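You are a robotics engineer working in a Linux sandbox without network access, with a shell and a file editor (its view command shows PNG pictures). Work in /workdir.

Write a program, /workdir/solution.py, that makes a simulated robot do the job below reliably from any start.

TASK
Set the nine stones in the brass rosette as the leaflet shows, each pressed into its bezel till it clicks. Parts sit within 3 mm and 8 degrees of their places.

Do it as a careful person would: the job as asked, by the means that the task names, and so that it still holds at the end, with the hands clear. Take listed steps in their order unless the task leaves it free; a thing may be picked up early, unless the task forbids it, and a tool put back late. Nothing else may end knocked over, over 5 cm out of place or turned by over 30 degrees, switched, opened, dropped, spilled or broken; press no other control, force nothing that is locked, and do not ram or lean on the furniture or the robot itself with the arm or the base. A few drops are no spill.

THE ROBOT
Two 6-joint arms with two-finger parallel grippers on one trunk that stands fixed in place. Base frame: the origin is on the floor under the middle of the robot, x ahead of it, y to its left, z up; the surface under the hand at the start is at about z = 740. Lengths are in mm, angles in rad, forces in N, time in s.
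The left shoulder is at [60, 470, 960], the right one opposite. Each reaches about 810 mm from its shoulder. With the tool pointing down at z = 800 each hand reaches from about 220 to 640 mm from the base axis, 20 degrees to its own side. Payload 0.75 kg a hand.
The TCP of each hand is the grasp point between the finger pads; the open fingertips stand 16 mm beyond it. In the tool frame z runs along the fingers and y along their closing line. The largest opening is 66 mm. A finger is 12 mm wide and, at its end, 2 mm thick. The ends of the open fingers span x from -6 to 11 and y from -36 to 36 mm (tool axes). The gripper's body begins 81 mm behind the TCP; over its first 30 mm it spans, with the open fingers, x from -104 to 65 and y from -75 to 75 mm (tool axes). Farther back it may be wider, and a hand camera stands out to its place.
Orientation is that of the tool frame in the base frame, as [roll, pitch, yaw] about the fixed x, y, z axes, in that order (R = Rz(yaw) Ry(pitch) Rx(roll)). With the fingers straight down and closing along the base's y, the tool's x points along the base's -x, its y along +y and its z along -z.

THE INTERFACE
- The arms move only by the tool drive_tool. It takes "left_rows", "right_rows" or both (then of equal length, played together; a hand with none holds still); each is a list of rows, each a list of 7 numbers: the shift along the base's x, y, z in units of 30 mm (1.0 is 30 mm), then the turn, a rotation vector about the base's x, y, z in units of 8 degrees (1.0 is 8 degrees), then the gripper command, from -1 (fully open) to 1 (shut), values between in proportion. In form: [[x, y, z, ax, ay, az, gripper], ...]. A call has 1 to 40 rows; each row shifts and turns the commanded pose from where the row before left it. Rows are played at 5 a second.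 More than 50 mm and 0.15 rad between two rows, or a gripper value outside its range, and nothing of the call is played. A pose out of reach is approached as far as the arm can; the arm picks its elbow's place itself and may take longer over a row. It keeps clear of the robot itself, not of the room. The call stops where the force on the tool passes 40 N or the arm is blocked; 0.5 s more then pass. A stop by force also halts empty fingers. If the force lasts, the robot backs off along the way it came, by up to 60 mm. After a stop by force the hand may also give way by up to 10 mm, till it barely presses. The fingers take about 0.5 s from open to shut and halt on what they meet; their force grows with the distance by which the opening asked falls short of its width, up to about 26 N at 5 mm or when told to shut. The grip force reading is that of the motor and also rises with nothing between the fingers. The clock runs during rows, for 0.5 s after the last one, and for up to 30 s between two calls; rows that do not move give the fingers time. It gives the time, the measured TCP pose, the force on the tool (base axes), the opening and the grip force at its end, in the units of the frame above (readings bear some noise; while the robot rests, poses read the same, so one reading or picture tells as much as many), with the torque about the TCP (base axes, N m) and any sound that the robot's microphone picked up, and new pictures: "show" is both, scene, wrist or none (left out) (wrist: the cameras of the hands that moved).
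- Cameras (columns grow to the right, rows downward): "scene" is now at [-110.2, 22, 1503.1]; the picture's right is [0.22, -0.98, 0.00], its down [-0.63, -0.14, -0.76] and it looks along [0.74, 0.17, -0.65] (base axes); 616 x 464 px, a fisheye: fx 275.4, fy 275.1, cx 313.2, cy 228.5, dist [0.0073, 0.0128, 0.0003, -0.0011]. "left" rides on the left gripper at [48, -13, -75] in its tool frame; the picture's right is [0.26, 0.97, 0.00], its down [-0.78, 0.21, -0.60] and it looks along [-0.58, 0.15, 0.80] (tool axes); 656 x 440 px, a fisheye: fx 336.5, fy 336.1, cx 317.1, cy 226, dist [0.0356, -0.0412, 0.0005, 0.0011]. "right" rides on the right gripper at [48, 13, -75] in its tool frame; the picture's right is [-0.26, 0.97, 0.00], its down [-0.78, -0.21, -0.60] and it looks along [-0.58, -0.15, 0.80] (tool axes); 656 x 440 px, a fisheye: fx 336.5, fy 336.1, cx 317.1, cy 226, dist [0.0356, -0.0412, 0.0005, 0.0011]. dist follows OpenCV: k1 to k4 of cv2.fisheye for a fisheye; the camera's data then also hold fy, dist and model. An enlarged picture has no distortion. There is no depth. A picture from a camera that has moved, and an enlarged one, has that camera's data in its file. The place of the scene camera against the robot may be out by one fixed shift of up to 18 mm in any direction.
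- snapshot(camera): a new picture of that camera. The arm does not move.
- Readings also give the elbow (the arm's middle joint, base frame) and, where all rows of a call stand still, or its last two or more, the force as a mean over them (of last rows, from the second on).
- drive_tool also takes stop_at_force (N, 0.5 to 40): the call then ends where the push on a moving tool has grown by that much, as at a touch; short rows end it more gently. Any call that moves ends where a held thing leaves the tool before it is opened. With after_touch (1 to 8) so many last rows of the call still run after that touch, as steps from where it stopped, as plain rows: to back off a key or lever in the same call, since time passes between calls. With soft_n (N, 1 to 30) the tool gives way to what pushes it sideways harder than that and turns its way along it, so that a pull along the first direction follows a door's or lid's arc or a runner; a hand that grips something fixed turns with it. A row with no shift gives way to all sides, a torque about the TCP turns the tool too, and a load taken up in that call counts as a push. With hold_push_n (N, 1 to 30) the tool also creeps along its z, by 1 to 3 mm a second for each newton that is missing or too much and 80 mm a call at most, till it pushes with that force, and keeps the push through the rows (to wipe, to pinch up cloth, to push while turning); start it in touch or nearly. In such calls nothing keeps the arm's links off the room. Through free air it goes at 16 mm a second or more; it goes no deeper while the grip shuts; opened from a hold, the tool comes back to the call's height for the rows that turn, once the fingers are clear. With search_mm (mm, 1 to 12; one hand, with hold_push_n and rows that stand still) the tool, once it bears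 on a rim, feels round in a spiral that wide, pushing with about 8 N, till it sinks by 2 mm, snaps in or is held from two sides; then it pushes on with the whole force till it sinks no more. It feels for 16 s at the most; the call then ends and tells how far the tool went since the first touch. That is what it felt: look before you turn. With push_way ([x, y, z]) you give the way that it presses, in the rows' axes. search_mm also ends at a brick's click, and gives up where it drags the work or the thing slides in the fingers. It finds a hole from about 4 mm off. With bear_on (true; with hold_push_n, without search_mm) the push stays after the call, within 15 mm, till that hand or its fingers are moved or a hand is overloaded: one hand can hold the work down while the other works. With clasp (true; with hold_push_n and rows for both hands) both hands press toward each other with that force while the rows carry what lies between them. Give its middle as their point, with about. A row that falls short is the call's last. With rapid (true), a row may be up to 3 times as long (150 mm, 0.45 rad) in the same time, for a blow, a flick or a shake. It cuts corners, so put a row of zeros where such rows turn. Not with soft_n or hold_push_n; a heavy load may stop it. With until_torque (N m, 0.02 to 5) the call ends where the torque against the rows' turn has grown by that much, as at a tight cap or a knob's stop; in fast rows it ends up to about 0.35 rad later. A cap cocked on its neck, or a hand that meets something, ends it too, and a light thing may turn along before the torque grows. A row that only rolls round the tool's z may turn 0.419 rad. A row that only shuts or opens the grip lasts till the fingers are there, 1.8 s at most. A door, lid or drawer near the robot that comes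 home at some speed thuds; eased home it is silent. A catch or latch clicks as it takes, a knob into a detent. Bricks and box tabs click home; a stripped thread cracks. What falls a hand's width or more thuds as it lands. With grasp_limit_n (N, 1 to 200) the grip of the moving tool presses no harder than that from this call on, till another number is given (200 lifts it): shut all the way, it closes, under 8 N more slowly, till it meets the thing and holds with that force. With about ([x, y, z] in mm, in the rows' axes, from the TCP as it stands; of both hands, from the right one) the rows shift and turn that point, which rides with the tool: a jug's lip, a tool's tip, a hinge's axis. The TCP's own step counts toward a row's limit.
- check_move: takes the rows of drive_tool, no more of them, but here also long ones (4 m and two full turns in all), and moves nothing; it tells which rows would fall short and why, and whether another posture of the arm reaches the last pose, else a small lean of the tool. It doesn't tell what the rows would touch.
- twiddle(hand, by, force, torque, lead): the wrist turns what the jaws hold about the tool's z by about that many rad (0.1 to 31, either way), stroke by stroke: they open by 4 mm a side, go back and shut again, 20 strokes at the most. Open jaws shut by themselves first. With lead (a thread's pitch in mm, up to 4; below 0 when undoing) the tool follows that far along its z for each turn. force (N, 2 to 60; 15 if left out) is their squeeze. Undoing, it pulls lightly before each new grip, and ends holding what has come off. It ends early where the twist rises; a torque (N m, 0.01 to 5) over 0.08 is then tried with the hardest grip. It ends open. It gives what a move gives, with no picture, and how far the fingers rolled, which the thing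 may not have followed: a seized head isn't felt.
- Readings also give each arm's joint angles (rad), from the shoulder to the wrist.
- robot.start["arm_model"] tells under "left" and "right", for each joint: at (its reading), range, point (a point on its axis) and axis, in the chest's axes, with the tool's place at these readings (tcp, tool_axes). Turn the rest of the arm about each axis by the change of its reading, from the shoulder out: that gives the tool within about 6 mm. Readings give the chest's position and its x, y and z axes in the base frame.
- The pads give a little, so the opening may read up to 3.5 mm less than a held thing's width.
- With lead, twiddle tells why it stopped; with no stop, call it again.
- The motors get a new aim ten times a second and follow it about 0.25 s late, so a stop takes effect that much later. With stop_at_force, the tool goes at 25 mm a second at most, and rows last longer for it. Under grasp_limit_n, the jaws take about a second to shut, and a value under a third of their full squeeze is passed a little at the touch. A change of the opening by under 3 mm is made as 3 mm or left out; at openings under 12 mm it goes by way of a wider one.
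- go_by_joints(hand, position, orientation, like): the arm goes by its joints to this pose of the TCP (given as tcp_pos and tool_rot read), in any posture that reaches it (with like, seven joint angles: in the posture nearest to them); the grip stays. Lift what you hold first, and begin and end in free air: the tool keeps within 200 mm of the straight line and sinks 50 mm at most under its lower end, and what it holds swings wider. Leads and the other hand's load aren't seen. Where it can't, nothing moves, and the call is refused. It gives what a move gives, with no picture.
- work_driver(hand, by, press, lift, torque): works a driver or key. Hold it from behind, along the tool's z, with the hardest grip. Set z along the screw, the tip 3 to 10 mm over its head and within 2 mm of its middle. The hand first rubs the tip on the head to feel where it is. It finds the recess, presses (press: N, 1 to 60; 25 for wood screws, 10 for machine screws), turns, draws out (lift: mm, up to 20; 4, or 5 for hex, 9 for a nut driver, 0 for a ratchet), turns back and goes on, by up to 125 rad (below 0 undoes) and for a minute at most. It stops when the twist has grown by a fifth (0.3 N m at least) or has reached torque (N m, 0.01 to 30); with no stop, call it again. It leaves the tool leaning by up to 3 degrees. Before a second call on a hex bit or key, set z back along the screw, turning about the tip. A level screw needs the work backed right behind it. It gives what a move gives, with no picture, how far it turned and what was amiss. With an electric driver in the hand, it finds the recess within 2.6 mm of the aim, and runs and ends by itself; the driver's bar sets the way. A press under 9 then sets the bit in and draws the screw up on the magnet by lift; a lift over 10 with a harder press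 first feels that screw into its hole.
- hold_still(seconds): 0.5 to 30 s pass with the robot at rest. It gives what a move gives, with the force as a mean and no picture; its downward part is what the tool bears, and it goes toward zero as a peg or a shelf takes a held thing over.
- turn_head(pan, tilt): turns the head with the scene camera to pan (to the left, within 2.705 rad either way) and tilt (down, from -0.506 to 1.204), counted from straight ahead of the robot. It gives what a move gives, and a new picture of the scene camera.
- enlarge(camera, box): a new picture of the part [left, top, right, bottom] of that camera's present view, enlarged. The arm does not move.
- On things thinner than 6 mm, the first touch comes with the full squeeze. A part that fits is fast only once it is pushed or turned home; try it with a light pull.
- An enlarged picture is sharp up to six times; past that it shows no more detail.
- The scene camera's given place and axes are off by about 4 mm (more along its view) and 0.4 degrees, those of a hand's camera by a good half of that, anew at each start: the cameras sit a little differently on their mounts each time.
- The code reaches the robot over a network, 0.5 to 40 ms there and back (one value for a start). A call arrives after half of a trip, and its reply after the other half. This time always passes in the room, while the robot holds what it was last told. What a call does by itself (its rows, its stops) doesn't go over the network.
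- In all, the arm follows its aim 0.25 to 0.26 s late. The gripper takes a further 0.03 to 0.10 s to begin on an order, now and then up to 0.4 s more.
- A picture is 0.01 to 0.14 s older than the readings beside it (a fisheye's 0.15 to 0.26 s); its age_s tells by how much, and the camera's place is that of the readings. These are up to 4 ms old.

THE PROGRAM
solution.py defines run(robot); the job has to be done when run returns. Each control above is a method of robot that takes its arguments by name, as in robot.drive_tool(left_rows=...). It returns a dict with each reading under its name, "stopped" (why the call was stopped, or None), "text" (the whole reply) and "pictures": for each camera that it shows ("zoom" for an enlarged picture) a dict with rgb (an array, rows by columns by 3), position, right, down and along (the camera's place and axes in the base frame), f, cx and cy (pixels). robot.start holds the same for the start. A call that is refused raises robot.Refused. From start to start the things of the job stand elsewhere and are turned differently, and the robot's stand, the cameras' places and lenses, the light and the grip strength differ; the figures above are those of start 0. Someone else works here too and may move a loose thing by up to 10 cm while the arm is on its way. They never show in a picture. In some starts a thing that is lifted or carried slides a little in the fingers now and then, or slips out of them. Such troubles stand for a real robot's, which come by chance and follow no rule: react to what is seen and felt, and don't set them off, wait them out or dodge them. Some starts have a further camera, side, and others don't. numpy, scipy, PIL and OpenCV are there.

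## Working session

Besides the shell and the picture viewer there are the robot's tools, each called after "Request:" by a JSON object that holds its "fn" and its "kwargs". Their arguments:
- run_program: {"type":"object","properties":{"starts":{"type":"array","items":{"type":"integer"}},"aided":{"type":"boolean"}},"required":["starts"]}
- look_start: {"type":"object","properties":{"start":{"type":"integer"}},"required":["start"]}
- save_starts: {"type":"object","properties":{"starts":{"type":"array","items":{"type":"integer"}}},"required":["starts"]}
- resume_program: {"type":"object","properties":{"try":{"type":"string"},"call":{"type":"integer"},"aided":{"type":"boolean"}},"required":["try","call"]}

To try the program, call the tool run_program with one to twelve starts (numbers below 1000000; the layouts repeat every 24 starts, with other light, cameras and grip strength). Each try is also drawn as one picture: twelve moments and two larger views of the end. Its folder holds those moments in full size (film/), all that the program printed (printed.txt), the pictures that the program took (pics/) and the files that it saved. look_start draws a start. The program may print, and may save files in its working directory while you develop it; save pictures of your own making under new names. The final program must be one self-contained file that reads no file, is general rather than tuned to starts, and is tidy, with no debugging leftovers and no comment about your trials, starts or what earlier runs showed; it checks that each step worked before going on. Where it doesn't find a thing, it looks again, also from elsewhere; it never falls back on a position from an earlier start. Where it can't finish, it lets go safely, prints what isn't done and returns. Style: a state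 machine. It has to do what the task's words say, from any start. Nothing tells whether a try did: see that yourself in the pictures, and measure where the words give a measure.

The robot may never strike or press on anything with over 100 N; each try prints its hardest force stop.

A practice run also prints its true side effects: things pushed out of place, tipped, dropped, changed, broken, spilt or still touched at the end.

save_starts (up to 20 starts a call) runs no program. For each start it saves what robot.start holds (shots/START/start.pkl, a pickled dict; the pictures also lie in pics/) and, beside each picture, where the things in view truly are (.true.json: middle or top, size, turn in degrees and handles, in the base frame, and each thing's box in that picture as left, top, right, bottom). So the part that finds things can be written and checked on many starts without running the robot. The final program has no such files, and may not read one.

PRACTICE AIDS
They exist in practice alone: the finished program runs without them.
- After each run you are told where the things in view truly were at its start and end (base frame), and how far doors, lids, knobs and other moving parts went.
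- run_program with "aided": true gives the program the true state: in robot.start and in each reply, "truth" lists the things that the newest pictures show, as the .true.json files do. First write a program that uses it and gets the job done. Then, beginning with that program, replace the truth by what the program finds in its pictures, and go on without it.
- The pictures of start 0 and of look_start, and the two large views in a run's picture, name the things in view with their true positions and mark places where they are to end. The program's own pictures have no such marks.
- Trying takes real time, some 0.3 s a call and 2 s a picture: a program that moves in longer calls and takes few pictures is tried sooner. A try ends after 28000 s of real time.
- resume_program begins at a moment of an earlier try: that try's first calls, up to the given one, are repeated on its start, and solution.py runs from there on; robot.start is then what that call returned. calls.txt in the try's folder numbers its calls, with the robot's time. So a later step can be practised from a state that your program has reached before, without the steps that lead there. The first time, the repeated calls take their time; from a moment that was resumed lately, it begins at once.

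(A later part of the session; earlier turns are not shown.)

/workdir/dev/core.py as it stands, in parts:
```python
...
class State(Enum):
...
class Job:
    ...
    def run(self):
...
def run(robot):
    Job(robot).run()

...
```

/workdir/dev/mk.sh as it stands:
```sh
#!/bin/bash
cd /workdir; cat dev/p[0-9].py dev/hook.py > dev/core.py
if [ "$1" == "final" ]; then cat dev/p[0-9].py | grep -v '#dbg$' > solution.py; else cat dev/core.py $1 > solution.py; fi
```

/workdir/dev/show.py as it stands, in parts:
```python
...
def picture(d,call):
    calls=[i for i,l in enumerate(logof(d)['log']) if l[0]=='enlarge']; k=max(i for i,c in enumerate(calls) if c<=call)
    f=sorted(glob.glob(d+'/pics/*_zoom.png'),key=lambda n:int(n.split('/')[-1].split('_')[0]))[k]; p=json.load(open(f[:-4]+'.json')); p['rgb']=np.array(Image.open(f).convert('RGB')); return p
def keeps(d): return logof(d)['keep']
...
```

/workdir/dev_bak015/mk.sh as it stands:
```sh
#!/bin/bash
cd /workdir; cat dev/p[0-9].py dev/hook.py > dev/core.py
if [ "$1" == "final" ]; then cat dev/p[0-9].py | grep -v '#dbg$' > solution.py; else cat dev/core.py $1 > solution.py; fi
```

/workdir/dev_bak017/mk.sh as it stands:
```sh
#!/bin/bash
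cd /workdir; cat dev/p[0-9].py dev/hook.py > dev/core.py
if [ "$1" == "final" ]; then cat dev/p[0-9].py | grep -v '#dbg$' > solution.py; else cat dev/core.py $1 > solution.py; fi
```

Request:
{"fn": "run_program", "kwargs": {"starts": [12,13,14,15,16,17]}}

```text
start 12: the program ran to its end; ended at 1371 s after 1275 calls; force stops 3, the hardest at 46 N; side effects: none; picture: runs/023_start12/film.png
truly, at the start (base frame, mm): turquoise drop stone middle [595.0, 81.0, 748.0], turned 161.0 degrees; carnelian square stone middle [459.0, -269.0, 749.0], turned 69.0 degrees; lapis oval stone middle [337.0, -153.0, 749.0], turned 80.0 degrees; citrine triangle stone middle [531.0, 99.0, 749.0], turned 72.0 degrees; jade oblong stone middle [369.0, 102.0, 749.0], turned 108.0 degrees; rose quartz marquise stone middle [505.0, -201.0, 749.0], turned -166.0 degrees; onyx hexagon stone middle [511.0, 203.0, 749.0], turned -127.0 degrees; amethyst trapeze stone middle [536.0, -311.0, 748.0], turned 33.0 degrees; glass eye cabochon middle [502.0, 318.0, 749.0], turned 85.0 degrees; brass rosette middle [520.0, -60.0, 745.0], turned -90.0 degrees
truly, at the end (base frame, mm): turquoise drop stone middle [578.0, -59.0, 754.0], turned -91.0 degrees; carnelian square stone middle [459.0, -269.0, 749.0], turned 69.0 degrees; lapis oval stone middle [326.0, -263.0, 750.0], turned -99.0 degrees; citrine triangle stone middle [531.0, 99.0, 749.0], turned 72.0 degrees; jade oblong stone middle [443.0, -60.0, 754.0], turned 89.0 degrees; rose quartz marquise stone middle [505.0, -201.0, 749.0], turned -166.0 degrees; onyx hexagon stone middle [509.0, 6.0, 754.0], turned -150.0 degrees; amethyst trapeze stone middle [536.0, -311.0, 748.0], turned 33.0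 degrees; glass eye cabochon middle [509.0, -60.0, 754.0], turned 20.0 degrees
Setback: the lapis oval has slid in the fingers
Setback: the lapis oval hasn't clicked
Setback: the lapis oval isn't where it was
Setback: the lapis oval isn't where it was
Setback: the lapis oval hasn't clicked
Setback: the lapis oval isn't where it was
Setback: the lapis oval doesn't lie in its bezel
Setback: the lapis oval hasn't clicked
Setback: the lapis oval isn't where it was
Setback: the lapis oval doesn't lie as it seemed to
Setback: the lapis oval doesn't lie in its bezel
Setback: the lapis oval hasn't clicked
Setback: the lapis oval hasn't clicked
Not set: lapis oval, rose quartz marquise, carnelian square, amethyst trapeze, citrine triangle.
The rosette lies 1 mm from where it lay at first.

start 13: the program ran to its end; ended at 812 s after 772 calls; force stops 0; side effects: none; picture: runs/023_start13/film.png
truly, at the start (base frame, mm): turquoise drop stone middle [559.0, 162.0, 748.0], turned -148.0 degrees; carnelian square stone middle [435.0, -317.0, 749.0], turned 22.0 degrees; lapis oval stone middle [405.0, -251.0, 749.0], turned -102.0 degrees; citrine triangle stone middle [416.0, 65.0, 749.0], turned 90.0 degrees; jade oblong stone middle [290.0, -8.0, 749.0], turned 71.0 degrees; rose quartz marquise stone middle [279.0, -237.0, 749.0], turned 23.0 degrees; onyx hexagon stone middle [371.0, 197.0, 749.0], turned -155.0 degrees; amethyst trapeze stone middle [521.0, -312.0, 748.0], turned 110.0 degrees; glass eye cabochon middle [546.0, 102.0, 749.0], turned 24.0 degrees; brass rosette middle [520.0, -110.0, 745.0], turned -90.0 degrees
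truly, at the end (base frame, mm): turquoise drop stone middle [579.0, -109.0, 754.0], turned -89.0 degrees; carnelian square stone middle [558.0, -156.0, 754.0], turned 1.0 degrees; lapis oval stone middle [511.0, -176.0, 754.0], turned -90.0 degrees; citrine triangle stone middle [463.0, -157.0, 754.0], turned 31.0 degrees; jade oblong stone middle [444.0, -111.0, 754.0], turned 90.0 degrees; rose quartz marquise stone middle [463.0, -64.0, 754.0], turned 91.0 degrees; onyx hexagon stone middle [510.0, -44.0, 754.0], turned 151.0 degrees; amethyst trapeze stone middle [558.0, -61.0, 754.0], turned -89.0 degrees; glass eye cabochon middle [510.0, -110.0, 754.0], turned -33.0 degrees
All nine stones have clicked in.
The rosette lies 0 mm from where it lay at first.

start 14: the program ran to its end; ended at 930 s after 888 calls; force stops 0; side effects: none; picture: runs/023_start14/film.png
truly, at the start (base frame, mm): turquoise drop stone middle [418.0, 226.0, 748.0], turned -15.0 degrees; carnelian square stone middle [553.0, -241.0, 749.0], turned 30.0 degrees; lapis oval stone middle [371.0, -176.0, 749.0], turned 97.0 degrees; citrine triangle stone middle [669.0, 75.0, 749.0], turned -133.0 degrees; jade oblong stone middle [479.0, 153.0, 749.0], turned -41.0 degrees; rose quartz marquise stone middle [493.0, -235.0, 749.0], turned -109.0 degrees; onyx hexagon stone middle [432.0, 74.0, 749.0], turned 125.0 degrees; amethyst trapeze stone middle [378.0, -295.0, 748.0], turned -101.0 degrees; glass eye cabochon middle [588.0, 210.0, 749.0], turned 90.0 degrees; brass rosette middle [520.0, -60.0, 745.0], turned -90.0 degrees
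truly, at the end (base frame, mm): turquoise drop stone middle [578.0, -61.0, 754.0], turned -90.0 degrees; carnelian square stone middle [556.0, -107.0, 754.0], turned 90.0 degrees; lapis oval stone middle [509.0, -126.0, 754.0], turned -90.0 degrees; citrine triangle stone middle [463.0, -109.0, 754.0], turned 149.0 degrees; jade oblong stone middle [444.0, -60.0, 754.0], turned -91.0 degrees; rose quartz marquise stone middle [463.0, -13.0, 754.0], turned -90.0 degrees; onyx hexagon stone middle [510.0, 6.0, 754.0], turned 90.0 degrees; amethyst trapeze stone middle [558.0, -13.0, 754.0], turned -90.0 degrees; glass eye cabochon middle [510.0, -60.0, 754.0], turned 31.0 degrees
Setback: the amethyst trapeze doesn't lie as it seemed to
All nine stones have clicked in.
The rosette lies 0 mm from where it lay at first.

start 15: the program ran to its end; ended at 927 s after 882 calls; force stops 0; side effects: none; picture: runs/023_start15/film.png
truly, at the start (base frame, mm): turquoise drop stone middle [372.0, -204.0, 748.0], turned -36.0 degrees; carnelian square stone middle [620.0, -367.0, 749.0], turned -52.0 degrees; lapis oval stone middle [523.0, -415.0, 749.0], turned 109.0 degrees; citrine triangle stone middle [441.0, 188.0, 749.0], turned 115.0 degrees; jade oblong stone middle [543.0, 195.0, 749.0], turned 129.0 degrees; rose quartz marquise stone middle [573.0, -215.0, 749.0], turned 131.0 degrees; onyx hexagon stone middle [482.0, 101.0, 749.0], turned -16.0 degrees; amethyst trapeze stone middle [444.0, -276.0, 748.0], turned 173.0 degrees; glass eye cabochon middle [600.0, 281.0, 749.0], turned 117.0 degrees; brass rosette middle [520.0, -60.0, 745.0], turned -90.0 degrees
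truly, at the end (base frame, mm): turquoise drop stone middle [578.0, -59.0, 754.0], turned -89.0 degrees; carnelian square stone middle [557.0, -105.0, 754.0], turned 0.0 degrees; lapis oval stone middle [510.0, -125.0, 754.0], turned -89.0 degrees; citrine triangle stone middle [464.0, -108.0, 754.0], turned 152.0 degrees; jade oblong stone middle [444.0, -60.0, 754.0], turned 90.0 degrees; rose quartz marquise stone middle [463.0, -13.0, 754.0], turned 91.0 degrees; onyx hexagon stone middle [509.0, 7.0, 754.0], turned -28.0 degrees; amethyst trapeze stone middle [557.0, -11.0, 754.0], turned -89.0 degrees; glass eye cabochon middle [510.0, -59.0, 754.0], turned 59.0 degrees
Setback: the rose quartz marquise has slid in the fingers
All nine stones have clicked in.
The rosette lies 1 mm from where it lay at first.

start 16: the program ran to its end; ended at 908 s after 859 calls; force stops 0; side effects: none; picture: runs/023_start16/film.png
truly, at the start (base frame, mm): turquoise drop stone middle [358.0, 7.0, 748.0], turned -37.0 degrees; carnelian square stone middle [494.0, -324.0, 749.0], turned -146.0 degrees; lapis oval stone middle [570.0, -193.0, 749.0], turned -153.0 degrees; citrine triangle stone middle [542.0, 214.0, 749.0], turned 10.0 degrees; jade oblong stone middle [522.0, 87.0, 749.0], turned 80.0 degrees; rose quartz marquise stone middle [667.0, -262.0, 749.0], turned -176.0 degrees; onyx hexagon stone middle [371.0, -52.0, 749.0], turned 137.0 degrees; amethyst trapeze stone middle [619.0, -349.0, 748.0], turned -122.0 degrees; glass eye cabochon middle [486.0, 158.0, 749.0], turned 153.0 degrees; brass rosette middle [520.0, -60.0, 745.0], turned -90.0 degrees
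truly, at the end (base frame, mm): turquoise drop stone middle [578.0, -59.0, 754.0], turned -91.0 degrees; carnelian square stone middle [557.0, -106.0, 754.0], turned -90.0 degrees; lapis oval stone middle [510.0, -125.0, 754.0], turned -90.0 degrees; citrine triangle stone middle [462.0, -105.0, 754.0], turned 30.0 degrees; jade oblong stone middle [444.0, -59.0, 754.0], turned 90.0 degrees; rose quartz marquise stone middle [463.0, -12.0, 754.0], turned -89.0 degrees; onyx hexagon stone middle [510.0, 7.0, 754.0], turned 150.0 degrees; amethyst trapeze stone middle [558.0, -11.0, 754.0], turned -90.0 degrees; glass eye cabochon middle [510.0, -59.0, 754.0], turned 111.0 degrees
Setback: the turquoise drop has slid in the fingers
All nine stones have clicked in.
The rosette lies 1 mm from where it lay at first.

start 17: the program ran to its end; ended at 950 s after 905 calls; force stops 0; side effects: none; picture: runs/023_start17/film.png
truly, at the start (base frame, mm): turquoise drop stone middle [438.0, 233.0, 748.0], turned -154.0 degrees; carnelian square stone middle [576.0, -234.0, 749.0], turned 141.0 degrees; lapis oval stone middle [643.0, -219.0, 749.0], turned -128.0 degrees; citrine triangle stone middle [411.0, 167.0, 749.0], turned 89.0 degrees; jade oblong stone middle [529.0, 247.0, 749.0], turned -34.0 degrees; rose quartz marquise stone middle [587.0, 147.0, 749.0], turned 80.0 degrees; onyx hexagon stone middle [357.0, 295.0, 749.0], turned 8.0 degrees; amethyst trapeze stone middle [522.0, -177.0, 748.0], turned 72.0 degrees; glass eye cabochon middle [332.0, 24.0, 749.0], turned -120.0 degrees; brass rosette middle [520.0, -10.0, 745.0], turned -90.0 degrees
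truly, at the end (base frame, mm): turquoise drop stone middle [578.0, -9.0, 754.0], turned -90.0 degrees; carnelian square stone middle [556.0, -55.0, 754.0], turned -180.0 degrees; lapis oval stone middle [510.0, -75.0, 754.0], turned -90.0 degrees; citrine triangle stone middle [461.0, -55.0, 754.0], turned 31.0 degrees; jade oblong stone middle [444.0, -9.0, 754.0], turned -90.0 degrees; rose quartz marquise stone middle [463.0, 38.0, 754.0], turned 90.0 degrees; onyx hexagon stone middle [510.0, 57.0, 754.0], turned -30.0 degrees; amethyst trapeze stone middle [558.0, 40.0, 754.0], turned -90.0 degrees; glass eye cabochon middle [510.0, -9.0, 754.0], turned -127.0 degrees
Setback: the jade oblong isn't where it was
All nine stones have clicked in.
The rosette lies 1 mm from where it lay at first.
```

```bash
cd /workdir; ls runs/023_start12 | head; grep -n -E "snap|stopped|force" runs/023_start12/calls.txt | head -20; sed -n 1,6p runs/023_start12/calls.txt | cut -c1-200; ls runs/023_start12/pics/*zoom.png | sed 's/.*\///;s/_zoom.png//' | sort -n | tr '\n' ' '
```

```text
calls.txt
film
film.png
pics
printed.txt
solution.py
1 1.3 s turn_head
2 2.8 s go_by_joints
3 4.7 s go_by_joints
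4 4.7 s enlarge
5 4.8 s enlarge
6 5.3 s enlarge
004 005 006 007 008 009 010 011 012 014 015 018 020 023 025 028 030 033 035 038 040 043 045 046 049 051 063 081 082 083 086 100 103 105 107 114 117 131 133 135 142 145 147 158 177 178 181 183 193 196 198 206 219 239 241 243 254 270 271 274 276 285 287 289 299 313 326 347 350 352 362 378 379 383 385 395 397 401 409 421 441 443 445 456 472 473 475 477 488 490 492 502 515 535 537 539 549 551 566 567 569 571 582 584 587 595 606 630 631 633 636 638 663 664 665 667 669 674 675 678 680 685 686 688 690 700 702 704 713 729 752 755 758 760 782 783 785 790 791 793 795 805 807 810 818 833 853 855 858 860 883 884 886 888 898 900 902 910 923 948 950 953 955 978 979 981 983 988 989 991 995 997 999 1009 1011 1014 1022 1035 1054 1056 1059 1061 1086 1087 1089 1091 1101 1103 1105 1113 1126 1151 1153 1156 1158 1181 1182 1184 1186 1197 1199 1201 1209 1223 1247 1249 1253 1255 1277 1278 1279 1281 1294 1296 1298 1300 1302 1308 1310 1324 1326 1328 1330 1336 
```

```bash
cd /workdir; cat > dev/mont.py <<'E'
import sys,cv2,glob,numpy as np
d=glob.glob('runs/%s*'%sys.argv[1])[0]; ims=[]
for c in sys.argv[2:]:
    im=cv2.resize(cv2.imread('%s/pics/%03d_zoom.png'%(d,int(c))),(380,380),interpolation=cv2.INTER_AREA); cv2.putText(im,c,(5,25),0,.8,(255,255,255),2); ims.append(im)
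while len(ims)%4: ims.append(ims[0]*0)
cv2.imwrite('pics/show.png',np.vstack([np.hstack(ims[i:i+4]) for i in range(0,len(ims),4)]))
E
python3 dev/mont.py 023_start12 537 539 549 551 567 569 571 582 584 595 606 633
```

```text
(no output)
```

View /workdir/pics/show.png

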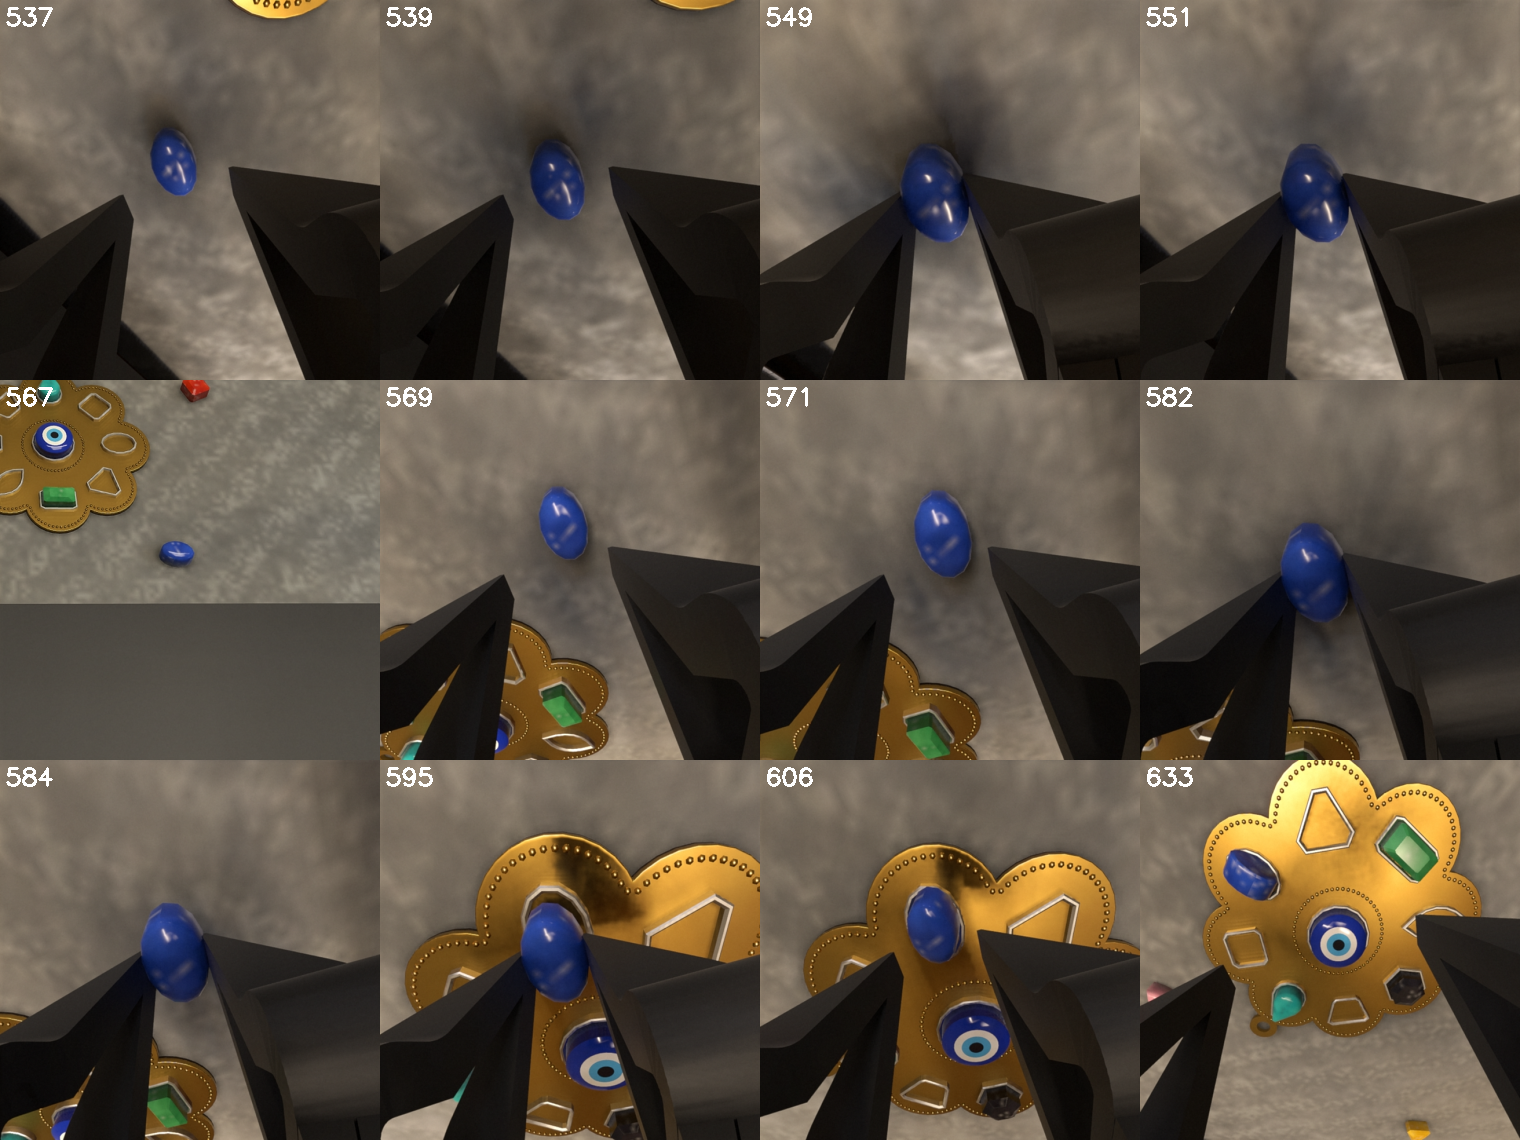

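```bash
cd /workdir; python3 - <<'E'
import cv2,numpy as np
ims=[]
for c,(x,y) in ((539,(.47,.47)),(571,(.48,.4)),(606,(.46,.43)),(633,(.3,.3))):
    im=cv2.imread('runs/023_start12/pics/%03d_zoom.png'%c); h=im.shape[0]; r=int(h*.16); x=int(x*h); y=int(y*h)
    im=cv2.resize(im[y-r:y+r,x-r:x+r],(360,360),interpolation=cv2.INTER_CUBIC); im=(255*(im/255.)**.7).astype(np.uint8); cv2.putText(im,str(c),(5,25),0,.8,(255,255,255),2); ims.append(im)
cv2.imwrite('pics/show.png',np.hstack(ims))
E
cat > dev/e6.py <<'E'

class Short(Job):
    def recover(self):
        self.fails = getattr(self, 'fails', 0) + 1
        super().recover()
        return State.END if self.fails >= 2 else State.SURVEY

def experiment(robot):
    Short(robot).run()
E
dev/mk.sh dev/e6.py
```

```text
(no output)
```

View /workdir/pics/show.png

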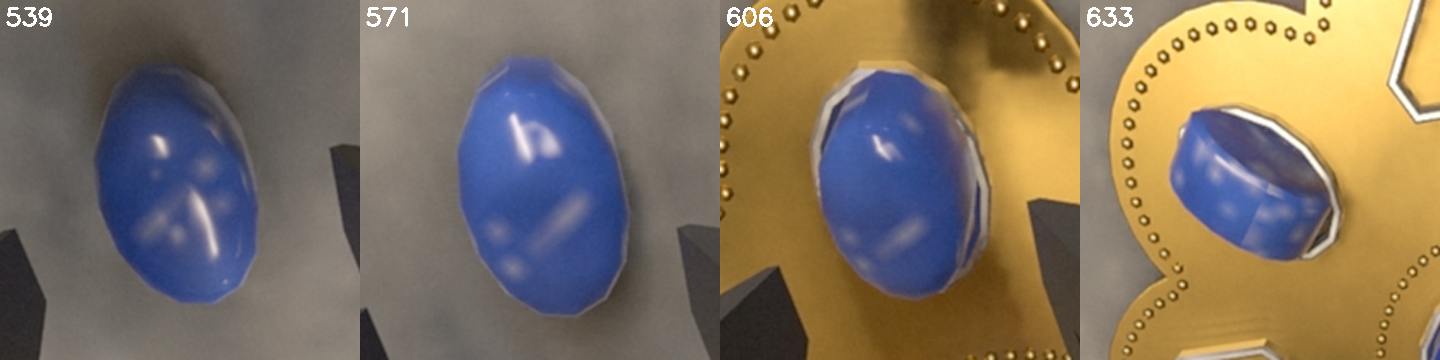

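Request:
{"fn": "run_program", "kwargs": {"starts": [12]}}

```text
start 12: the program ran to its end; ended at 945 s after 894 calls; force stops 0; side effects: none; picture: runs/024_start12/film.png
truly, at the start (base frame, mm): turquoise drop stone middle [595.0, 81.0, 748.0], turned 161.0 degrees; carnelian square stone middle [459.0, -269.0, 749.0], turned 69.0 degrees; lapis oval stone middle [337.0, -153.0, 749.0], turned 80.0 degrees; citrine triangle stone middle [531.0, 99.0, 749.0], turned 72.0 degrees; jade oblong stone middle [369.0, 102.0, 749.0], turned 108.0 degrees; rose quartz marquise stone middle [505.0, -201.0, 749.0], turned -166.0 degrees; onyx hexagon stone middle [511.0, 203.0, 749.0], turned -127.0 degrees; amethyst trapeze stone middle [536.0, -311.0, 748.0], turned 33.0 degrees; glass eye cabochon middle [502.0, 318.0, 749.0], turned 85.0 degrees; brass rosette middle [520.0, -60.0, 745.0], turned -90.0 degrees
truly, at the end (base frame, mm): turquoise drop stone middle [578.0, -59.0, 754.0], turned -90.0 degrees; carnelian square stone middle [557.0, -106.0, 754.0], turned 91.0 degrees; lapis oval stone middle [511.0, -125.0, 754.0], turned -91.0 degrees; citrine triangle stone middle [462.0, -106.0, 754.0], turned 30.0 degrees; jade oblong stone middle [444.0, -60.0, 754.0], turned 90.0 degrees; rose quartz marquise stone middle [463.0, -13.0, 754.0], turned -89.0 degrees; onyx hexagon stone middle [510.0, 7.0, 754.0], turned -149.0 degrees; amethyst trapeze stone middle [558.0, -11.0, 754.0], turned -89.0 degrees; glass eye cabochon middle [510.0, -59.0, 754.0], turned 21.0 degrees
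All nine stones have clicked in.
The rosette lies 1 mm from where it lay at first.
```

```bash
cd /workdir && wc -l dev/p*.py && cat dev/p6.py
```

```text
  281 dev/p1.py
  344 dev/p2.py
  277 dev/p3.py
  136 dev/p4.py
  174 dev/p5.py
  378 dev/p6.py
   14 dev/plot.py
 1604 total


# ---------------------------------------------------------------- the job

OVER_RIM = RIM_TOP - SEAT_FLOOR + 1.5   # of a stone over its seat, where it has to be lined up
IN_BEZEL = 3.0                          # a stone that rests higher over its seat is caught on the rim
STRIDE = 35.0                           # by which the rosette is slid between two looks
PATIENCE = 100                          # states that may pass with no further stone set
GRACE = 30                              # further states for sliding the rosette home, and again for letting go


class State(Enum):
    SURVEY = auto()     # park the arms and look over the table
    CALIBRATE = auto()  # learn from views of the rosette how an arm's readings are off
    DECIDE = auto()     # choose the next step from what was seen
    SEARCH = auto()     # look for a missing stone with the hands' cameras
    SLIDE = auto()      # slide the rosette to the workplace, or back
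    SHIFT = auto()      # move a stone off the rosette, out of its way, or into the worker's reach
    PICK = auto()       # take the next stone
    INSERT = auto()     # lower it into its bezel and let go
    PRESS = auto()      # press it home
    RECOVER = auto()    # let go safely after a setback
    FINISH = auto()
    END = auto()


@dataclass
class Load:
    """A stone between the fingers."""
    pose: np.ndarray        # in the hand's frame
    look: Fit               # its last fit in that frame, at the depth that its size suggests
    taken_at: np.ndarray    # the hand's pose as it took it


class Job:
    def __init__(self, robot):
        self.robot = robot
        self.arms = [Arm(robot, side) for side in ("left", "right")]
        self.scene = Scene(robot)
        self.worker = None      # the arm that sets the stones
        self.workplace = None
        self.home = None        # where the rosette lay at first
        self.stone = None       # the one being dealt with
        self.load = None
        self.rosette = None     # as a hand's camera has last seen it
        self.goal = None        # of a slide
        self.nudges = 0         # short slides that bring the rosette home
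        self.patience = PATIENCE

    def run(self):
        steps = {State.SURVEY: self.survey, State.CALIBRATE: self.calibrate, State.DECIDE: self.decide,
                 State.SEARCH: self.search, State.SLIDE: self.slide, State.SHIFT: self.shift,
                 State.PICK: self.pick, State.INSERT: self.insert, State.PRESS: self.press,
                 State.RECOVER: self.recover, State.FINISH: self.finish}
        state = State.SURVEY
        while state is not State.END:
            dbg('==', state.name, self.stone and self.stone.name)  #dbg
            try:
                state = steps[state]()
            except (Setback, self.robot.Refused, cv2.error, np.linalg.LinAlgError) as trouble:
                print("Setback:", trouble)
                dbg('SETBACK', trouble)  #dbg
                state = State.RECOVER if self.patience > -2 * GRACE else State.FINISH
            self.patience -= 1

    # States

    def survey(self):
        for arm in self.arms:
            arm.park()
        expected = self.scene.rosette
        self.scene.survey()
        for arm in self.arms:
            arm.confirm(expected is None or apart(expected, self.scene.rosette)[0] < 4)
        return State.DECIDE

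    def calibrate(self):
        arm = next(arm for arm in self.arms if not arm.calibrated)
        self.rosette = self.scene.rosette
        for hand in filter(arm.reaches, plan_views(arm, self.scene, self.rosette[:2, 3], 5)):
            arm.move(hand)
            self.see_rosette(arm, arm.look(), FAR)
        arm.calibrated = True
        return State.SURVEY

    def decide(self):
        scene = self.scene
        if self.patience < -GRACE:
            return State.FINISH
        if not all(arm.calibrated for arm in self.arms):
            return State.CALIBRATE
        if self.home is None:
            self.home = scene.rosette
            self.worker, self.workplace = plan_workplace(self.arms, scene)
            dbg('worker', self.worker.side, self.workplace, scene.leaflet[:2, 3])  #dbg
        if len(scene.filled) == len(STONES) or self.patience < 0:
            distance, turn = apart(scene.rosette, self.home)
            if max(distance / 1.5, turn / DEG) < max(1, self.nudges / 2) or in_the_way(scene, self.home[:2, 3]):
                return State.FINISH
            self.nudges += distance < 15
            self.goal = self.home
            return State.SLIDE
        if length(scene.rosette[:2, 3] - self.workplace) > 10:
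            blocking = in_the_way(scene, self.workplace)
            if blocking:
                self.stone = blocking[0]
                return State.SHIFT
            self.goal = on_table(self.workplace, yaw_of(self.home))
            return State.SLIDE
        self.workplace = scene.rosette[:2, 3]
        self.stone = STONES[len(scene.filled)]
        if self.stone not in scene.loose:
            return State.SEARCH
        if scene.on_rosette(scene.loose[self.stone][:2, 3]) or not plan_setting(self.worker, scene, self.stone):
            return State.SHIFT
        return State.PICK

    def search(self):
        scene = self.scene
        for arm in sorted(self.arms, key=lambda arm: arm is not self.worker):
            arm.opening = FULL_OPENING
            views = plan_views(arm, scene, scene.rosette[:2, 3], 3, (130, 190))
            for spot in LOOKOUTS * [1, -arm.sense]:
                views += plan_views(arm, scene, spot, 1, (190, 130))
            for hand in views:
                arm.move(hand)
                if scene.find_stray(self.stone, arm.look()):
                    arm.park()
                    return State.DECIDE
            arm.park()
        self.patience -= PATIENCE // 4
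        raise Setback("the %s isn't to be seen" % self.stone.name)

    def slide(self):
        arm, scene = self.worker, self.scene
        grip, end = plan_slide(arm, scene, self.goal)
        dbg('slide', arm.side, 'lean', tilt_of(grip) / DEG, scene.rosette[:2, 3], end[:2, 3])  #dbg
        arm.opening = 58.0
        self.rosette = scene.rosette
        arm.move(arm.over(self.rosette @ grip, HOVER))
        self.see_rosette(arm, arm.look(), FAR)
        arm.move(arm.over(self.rosette @ grip, 24))
        arm.approach(self.rosette @ grip)
        dbg('at grip', arm.miss(self.rosette @ grip), arm.force)  #dbg
        arm.set_opening(0)
        dbg('gripped', arm.width, arm.force)  #dbg
        if not 40 < arm.width < 47:
            raise Setback("the fingers missed the rosette's middle bezel")
        self.drag(arm, end)
        arm.slacken()
        self.let_go(arm)
        return State.SURVEY

    def shift(self):
        stone, scene = self.stone, self.scene
        plan = plan_shift(self.arms, self.worker, scene, stone, self.workplace)
        if plan is None:
            raise Setback("neither hand can take the %s" % stone.name)
        arm, grasp, spot = plan
        dbg('shift', arm.side, tilt_of(grasp.hand) / DEG, spot)  #dbg
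        self.take(arm, grasp)
        self.put_down(arm, set_down_pose(arm, arm.hand, self.load.pose, spot))
        self.let_go(arm)
        return State.SURVEY

    def pick(self):
        arm = self.worker
        self.take(arm, plan_setting(arm, self.scene, self.stone))
        self.see_load(arm, arm.look())
        return State.INSERT

    def insert(self):
        arm, stone, load = self.worker, self.stone, self.load
        self.rosette = self.scene.rosette
        seat = stone.seat @ turned(seat_turn(arm, self.rosette, stone, load.pose)[1])

        def over_seat(height):
            return raised(self.rosette @ seat, height) @ invert(load.pose)

        def offset():
            return invert(self.rosette @ seat) @ arm.hand @ load.pose

        def watch(sight):
            view = arm.look()
            self.see_load(arm, view)
            self.see_rosette(arm, view, sight)

        arm.clicked = False
        arm.move(over_seat(CARRY - SEAT_FLOOR), step=25)
        watch(NEAR)
        for _ in range(4):
            arm.move(arm.over(over_seat(OVER_RIM), 32))
            arm.move(arm.over(over_seat(OVER_RIM), 19))
            arm.approach(over_seat(OVER_RIM), 7)
            watch(CLOSE)
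            arm.approach(over_seat(OVER_RIM))
            dbg('OFFSET', to_vector(offset()) * MD, 'overhang', stone.overhang(offset()), arm.force)  #dbg
            if stone.overhang(offset()) > 1.1:
                continue
            arm.approach(over_seat(-3))
            dbg('OFFSET', to_vector(offset()) * MD, 'overhang', stone.overhang(offset()), arm.force)  #dbg
            if arm.clicked or offset()[2, 3] < IN_BEZEL:
                self.let_go(arm)
                return State.PRESS
        raise Setback("the %s doesn't go into its bezel" % stone.name)

    def press(self):
        arm, stone = self.worker, self.stone
        self.see_rosette(arm, arm.look(), CLOSE)
        top = frame(apply(self.rosette @ stone.seat, CROWN * UP), about_z(yaw_of(arm.hand)))
        arm.set_opening(0)
        arm.move(arm.over(raised(top, 3), 16))
        arm.approach(raised(top, 3))
        arm.approach(raised(top, -4))
        dbg('touch', arm.miss(top))  #dbg
        if abs(arm.miss(top)[2]) > IN_BEZEL + 0.3:
            raise Setback("the %s doesn't lie in its bezel" % stone.name)
        for force in (12, 17, 22, 26, 30, 30):
            heard = arm.clicked
            arm.push(-UP - 0.4 * arm.outward(top), force, 6)
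            dbg('press', force, arm.miss(top), arm.force, arm.clicked)  #dbg
            if heard:
                break
        arm.move(raised(top, 40))
        if not arm.clicked:
            raise Setback("the %s hasn't clicked" % stone.name)
        self.count_click()
        return State.SURVEY

    def recover(self):
        for arm in [arm for arm in self.arms if not arm.parked]:
            if self.load and arm.width > 8 and not arm.clicked:
                self.put_back(arm)
            self.let_go(arm)
            arm.park()
        if self.worker and self.worker.clicked:
            self.count_click()
        return State.SURVEY

    def finish(self):
        left = [stone.name for stone in STONES if stone not in self.scene.filled]
        print("Not set: %s." % ", ".join(left) if left else "All nine stones have clicked in.")
        if self.home is not None:
            print("The rosette lies %.0f mm from where it lay at first." % apart(self.scene.rosette, self.home)[0])
        return State.END

    # Steps that the states share

    def count_click(self):
        self.scene.filled.append(self.stone)
        self.worker.clicked = False
        self.patience = PATIENCE

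    def see_rosette(self, arm, view, sight):
        """Finds the rosette in a hand's view.  Unless that is a close one, the arm learns from it."""
        filled = self.scene.filled
        solids = [(arm.hand, finger(arm.width, side, 60)) for side in (-1, 1)]
        if self.load:
            solids.append((arm.hand @ self.load.pose, self.stone.corners))
        fit = fit_rosette(view, self.rosette, sight, 5 if sight is FAR else 3, filled, solids)
        if fit.share < 0.55:
            scope = (40, 14 * DEG, (-24, -12, 0, 12, 24)) if sight is FAR else (16, 4 * DEG)
            other = fit_rosette(view, search_rosette(view, self.rosette, *scope), sight, 5, filled, solids)
            fit = other if other.share > fit.share else fit
        dbg('  rosette', fit.share, fit.count, to_vector(invert(self.rosette) @ fit.pose) * MD)  #dbg
        keep('rosette', view, guess=self.rosette, pose=fit.pose, share=fit.share, filled=len(filled), solids=solids, sight=sight)  #dbg
        if fit.share < 0.4 or fit.count < 50:
            raise Setback("the rosette isn't where it was")
        self.rosette = fit.pose
        if sight is not CLOSE:
            tilt = 0.004 if sight is FAR else 0.05
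            self.rosette = arm.learn(view, fit.pose, self.scene.rosette, (1, 1, 0.6, tilt, tilt, 0.005)) @ fit.pose

    def see_load(self, arm, view):
        """Checks that the stone still sits in the fingers as it did, and follows its creep."""
        load = self.load
        fit = fit_stone(view, self.stone, arm.hand @ load.look.pose, GRIPPED, 0.8)
        dbg('  held', fit.share, to_vector(invert(arm.hand @ load.look.pose) @ fit.pose) * MD, arm.width)  #dbg
        keep('held', view, stone=self.stone.name, guess=arm.hand @ load.look.pose, pose=fit.pose, share=fit.share, hand=arm.hand, width=arm.width)  #dbg
        fit.pose = invert(arm.hand) @ fit.pose
        if arm.width < 8 or fit.share < 0.65 * load.look.share or apart(fit.pose, load.look.pose)[0] > 0.55:
            raise Setback("the %s has slid in the fingers" % self.stone.name)
        load.pose, load.look = load.pose @ invert(load.look.pose) @ fit.pose, fit

    def drag(self, arm, end):
        """Draws the gripped rosette over the table, steered by the scene camera since the arm gives way.

        An arm that pushes outward also bears down, which would work the rim out of the fingers.
        So the hand aims higher as it feels that, and stops for a new grip if the rim has crept.
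        """
        scene, goal = self.scene, arm.hand
        course = end[:3, 3] - scene.rosette[:3, 3]
        gripped = invert(scene.rosette) @ arm.hand
        ease = 6 * max(0.0, course @ arm.outward(goal) / max(length(course), 1))
        for _ in range(int(length(course) / STRIDE) + 10):
            rest = end[:3, 3] - scene.rosette[:3, 3]
            turn = wrap(yaw_of(end) - yaw_of(scene.rosette))
            crept = apart(scene.rosette @ gripped, arm.hand)[0]
            if length(rest) < 1 and abs(turn) < DEG or rest @ course < 0 or crept > 4.8:
                break
            start, before = goal, arm.hand
            step = 0.9 * rest * min(1, STRIDE / length(rest)) + ease * UP
            goal = frame(start[:3, 3] + step, about_z(0.6 * turn) @ start[:3, :3])
            arm.move(goal, step=12, free=False, start=start)
            dbg('slid', arm.miss(goal), arm.force, arm.width, 'ease', ease, 'crept', crept, 'z', arm.hand[2, 3])  #dbg
            if arm.width < 40 or apart(arm.hand, goal)[0] > 28:
                raise Setback("the rosette doesn't follow the hand")
            ease = np.clip(min(0.6 * arm.force[2], 14 - arm.miss(goal)[2]), 0, 4)
            scene.follow_rosette(-arm.miss(before))

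    def take(self, arm, grasp):
        """Picks the stone up, from the table or from where it has strayed on the rosette."""
        stone = self.stone
        known = pose = self.scene.loose.pop(stone)
        self.scene.tried[stone].append(grasp.grip)
        astray = self.scene.on_rosette(known[:2, 3])
        place = invert(known) @ grasp.hand
        dbg('take', arm.side, 'risk', grasp.grip.risk, 'width', grasp.grip.width, 'q', arm.joints_for(grasp.hand))  #dbg
        arm.opening = open_for(grasp.grip)
        for height, shift, turn in ((HOVER, 25, np.pi), (22, 6, 10 * DEG)):
            arm.move(arm.over(pose @ place, height))
            view = arm.look()
            fit = search_stone(view, stone, pose, shift, ASKEW if astray else STANDING, turn)
            dbg('  stone', fit.share, fit.count, to_vector(invert(pose) @ fit.pose) * MD)  #dbg
            keep('stone', view, stone=stone.name, guess=pose, pose=fit.pose, share=fit.share)  #dbg
            if fit.share < (0.35 if astray else 0.55):
                raise Setback("the %s isn't where it was" % stone.name)
            seen = fit.pose
            if apart(seen, pose)[0] > 12 or apart(seen, pose)[1] > 15 * DEG:
                self.scene.note(stone, seen)
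                raise Setback("the %s doesn't lie as it seemed to" % stone.name)
            if height == HOVER and not astray:
                seen = arm.learn(view, seen, raised(known, 1), (2, 2, 1, 1, 1, 1)) @ seen
            bias = seen[2, 3] - known[2, 3]
            pose = upright(view.lowered(seen, bias))
        arm.approach(pose @ place)
        dbg('at grip', arm.miss(pose @ place), arm.force)  #dbg
        self.load = Load(invert(arm.hand) @ pose, fit, arm.hand)
        arm.set_opening(0)
        dbg('gripped', arm.width, 'of', grasp.grip.width, arm.force)  #dbg
        if astray and arm.clicked:
            raise Setback("the %s has clicked in under the fingers" % stone.name)
        if abs(arm.width + 1 - grasp.grip.width) > (8 if astray else 4):
            raise Setback("the fingers haven't got the %s" % stone.name)
        if not astray:
            view = arm.look()
            fit = search_stone(view, stone, view.lowered(pose, -bias), 4, GRIPPED, 15 * DEG)
            dbg('  first', fit.share, to_vector(invert(view.lowered(pose, -bias)) @ fit.pose) * MD)  #dbg
            keep('first', view, stone=stone.name, guess=view.lowered(pose, -bias), pose=fit.pose, share=fit.share, hand=arm.hand)  #dbg
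            if fit.share < 0.45:
                raise Setback("the %s sits awry in the fingers" % stone.name)
            self.load.pose = invert(arm.hand) @ view.lowered(fit.pose, bias)
            self.load.look = Fit(invert(arm.hand) @ fit.pose, fit.share, fit.count)
        arm.move(raised(arm.hand, CARRY), step=20)

    def put_down(self, arm, hand):
        arm.move(raised(hand, CARRY), step=25)
        arm.move(raised(hand, 12))
        arm.approach(raised(hand, -5))
        dbg('down', arm.miss(hand), arm.force)  #dbg

    def put_back(self, arm):
        """Stands the held stone where it was taken or, once that has failed too, on what is below it."""
        hand, self.load.taken_at = self.load.taken_at, None
        if hand is None:
            arm.approach(raised(arm.hand, TABLE - arm.hand[2, 3]))
        else:
            arm.rise(CARRY + 15)
            self.put_down(arm, hand)

    def let_go(self, arm):
        arm.set_opening(max(arm.opening, arm.width + 10))
        self.load = None
        arm.rise(50)


def run(robot):
    Job(robot).run()
```

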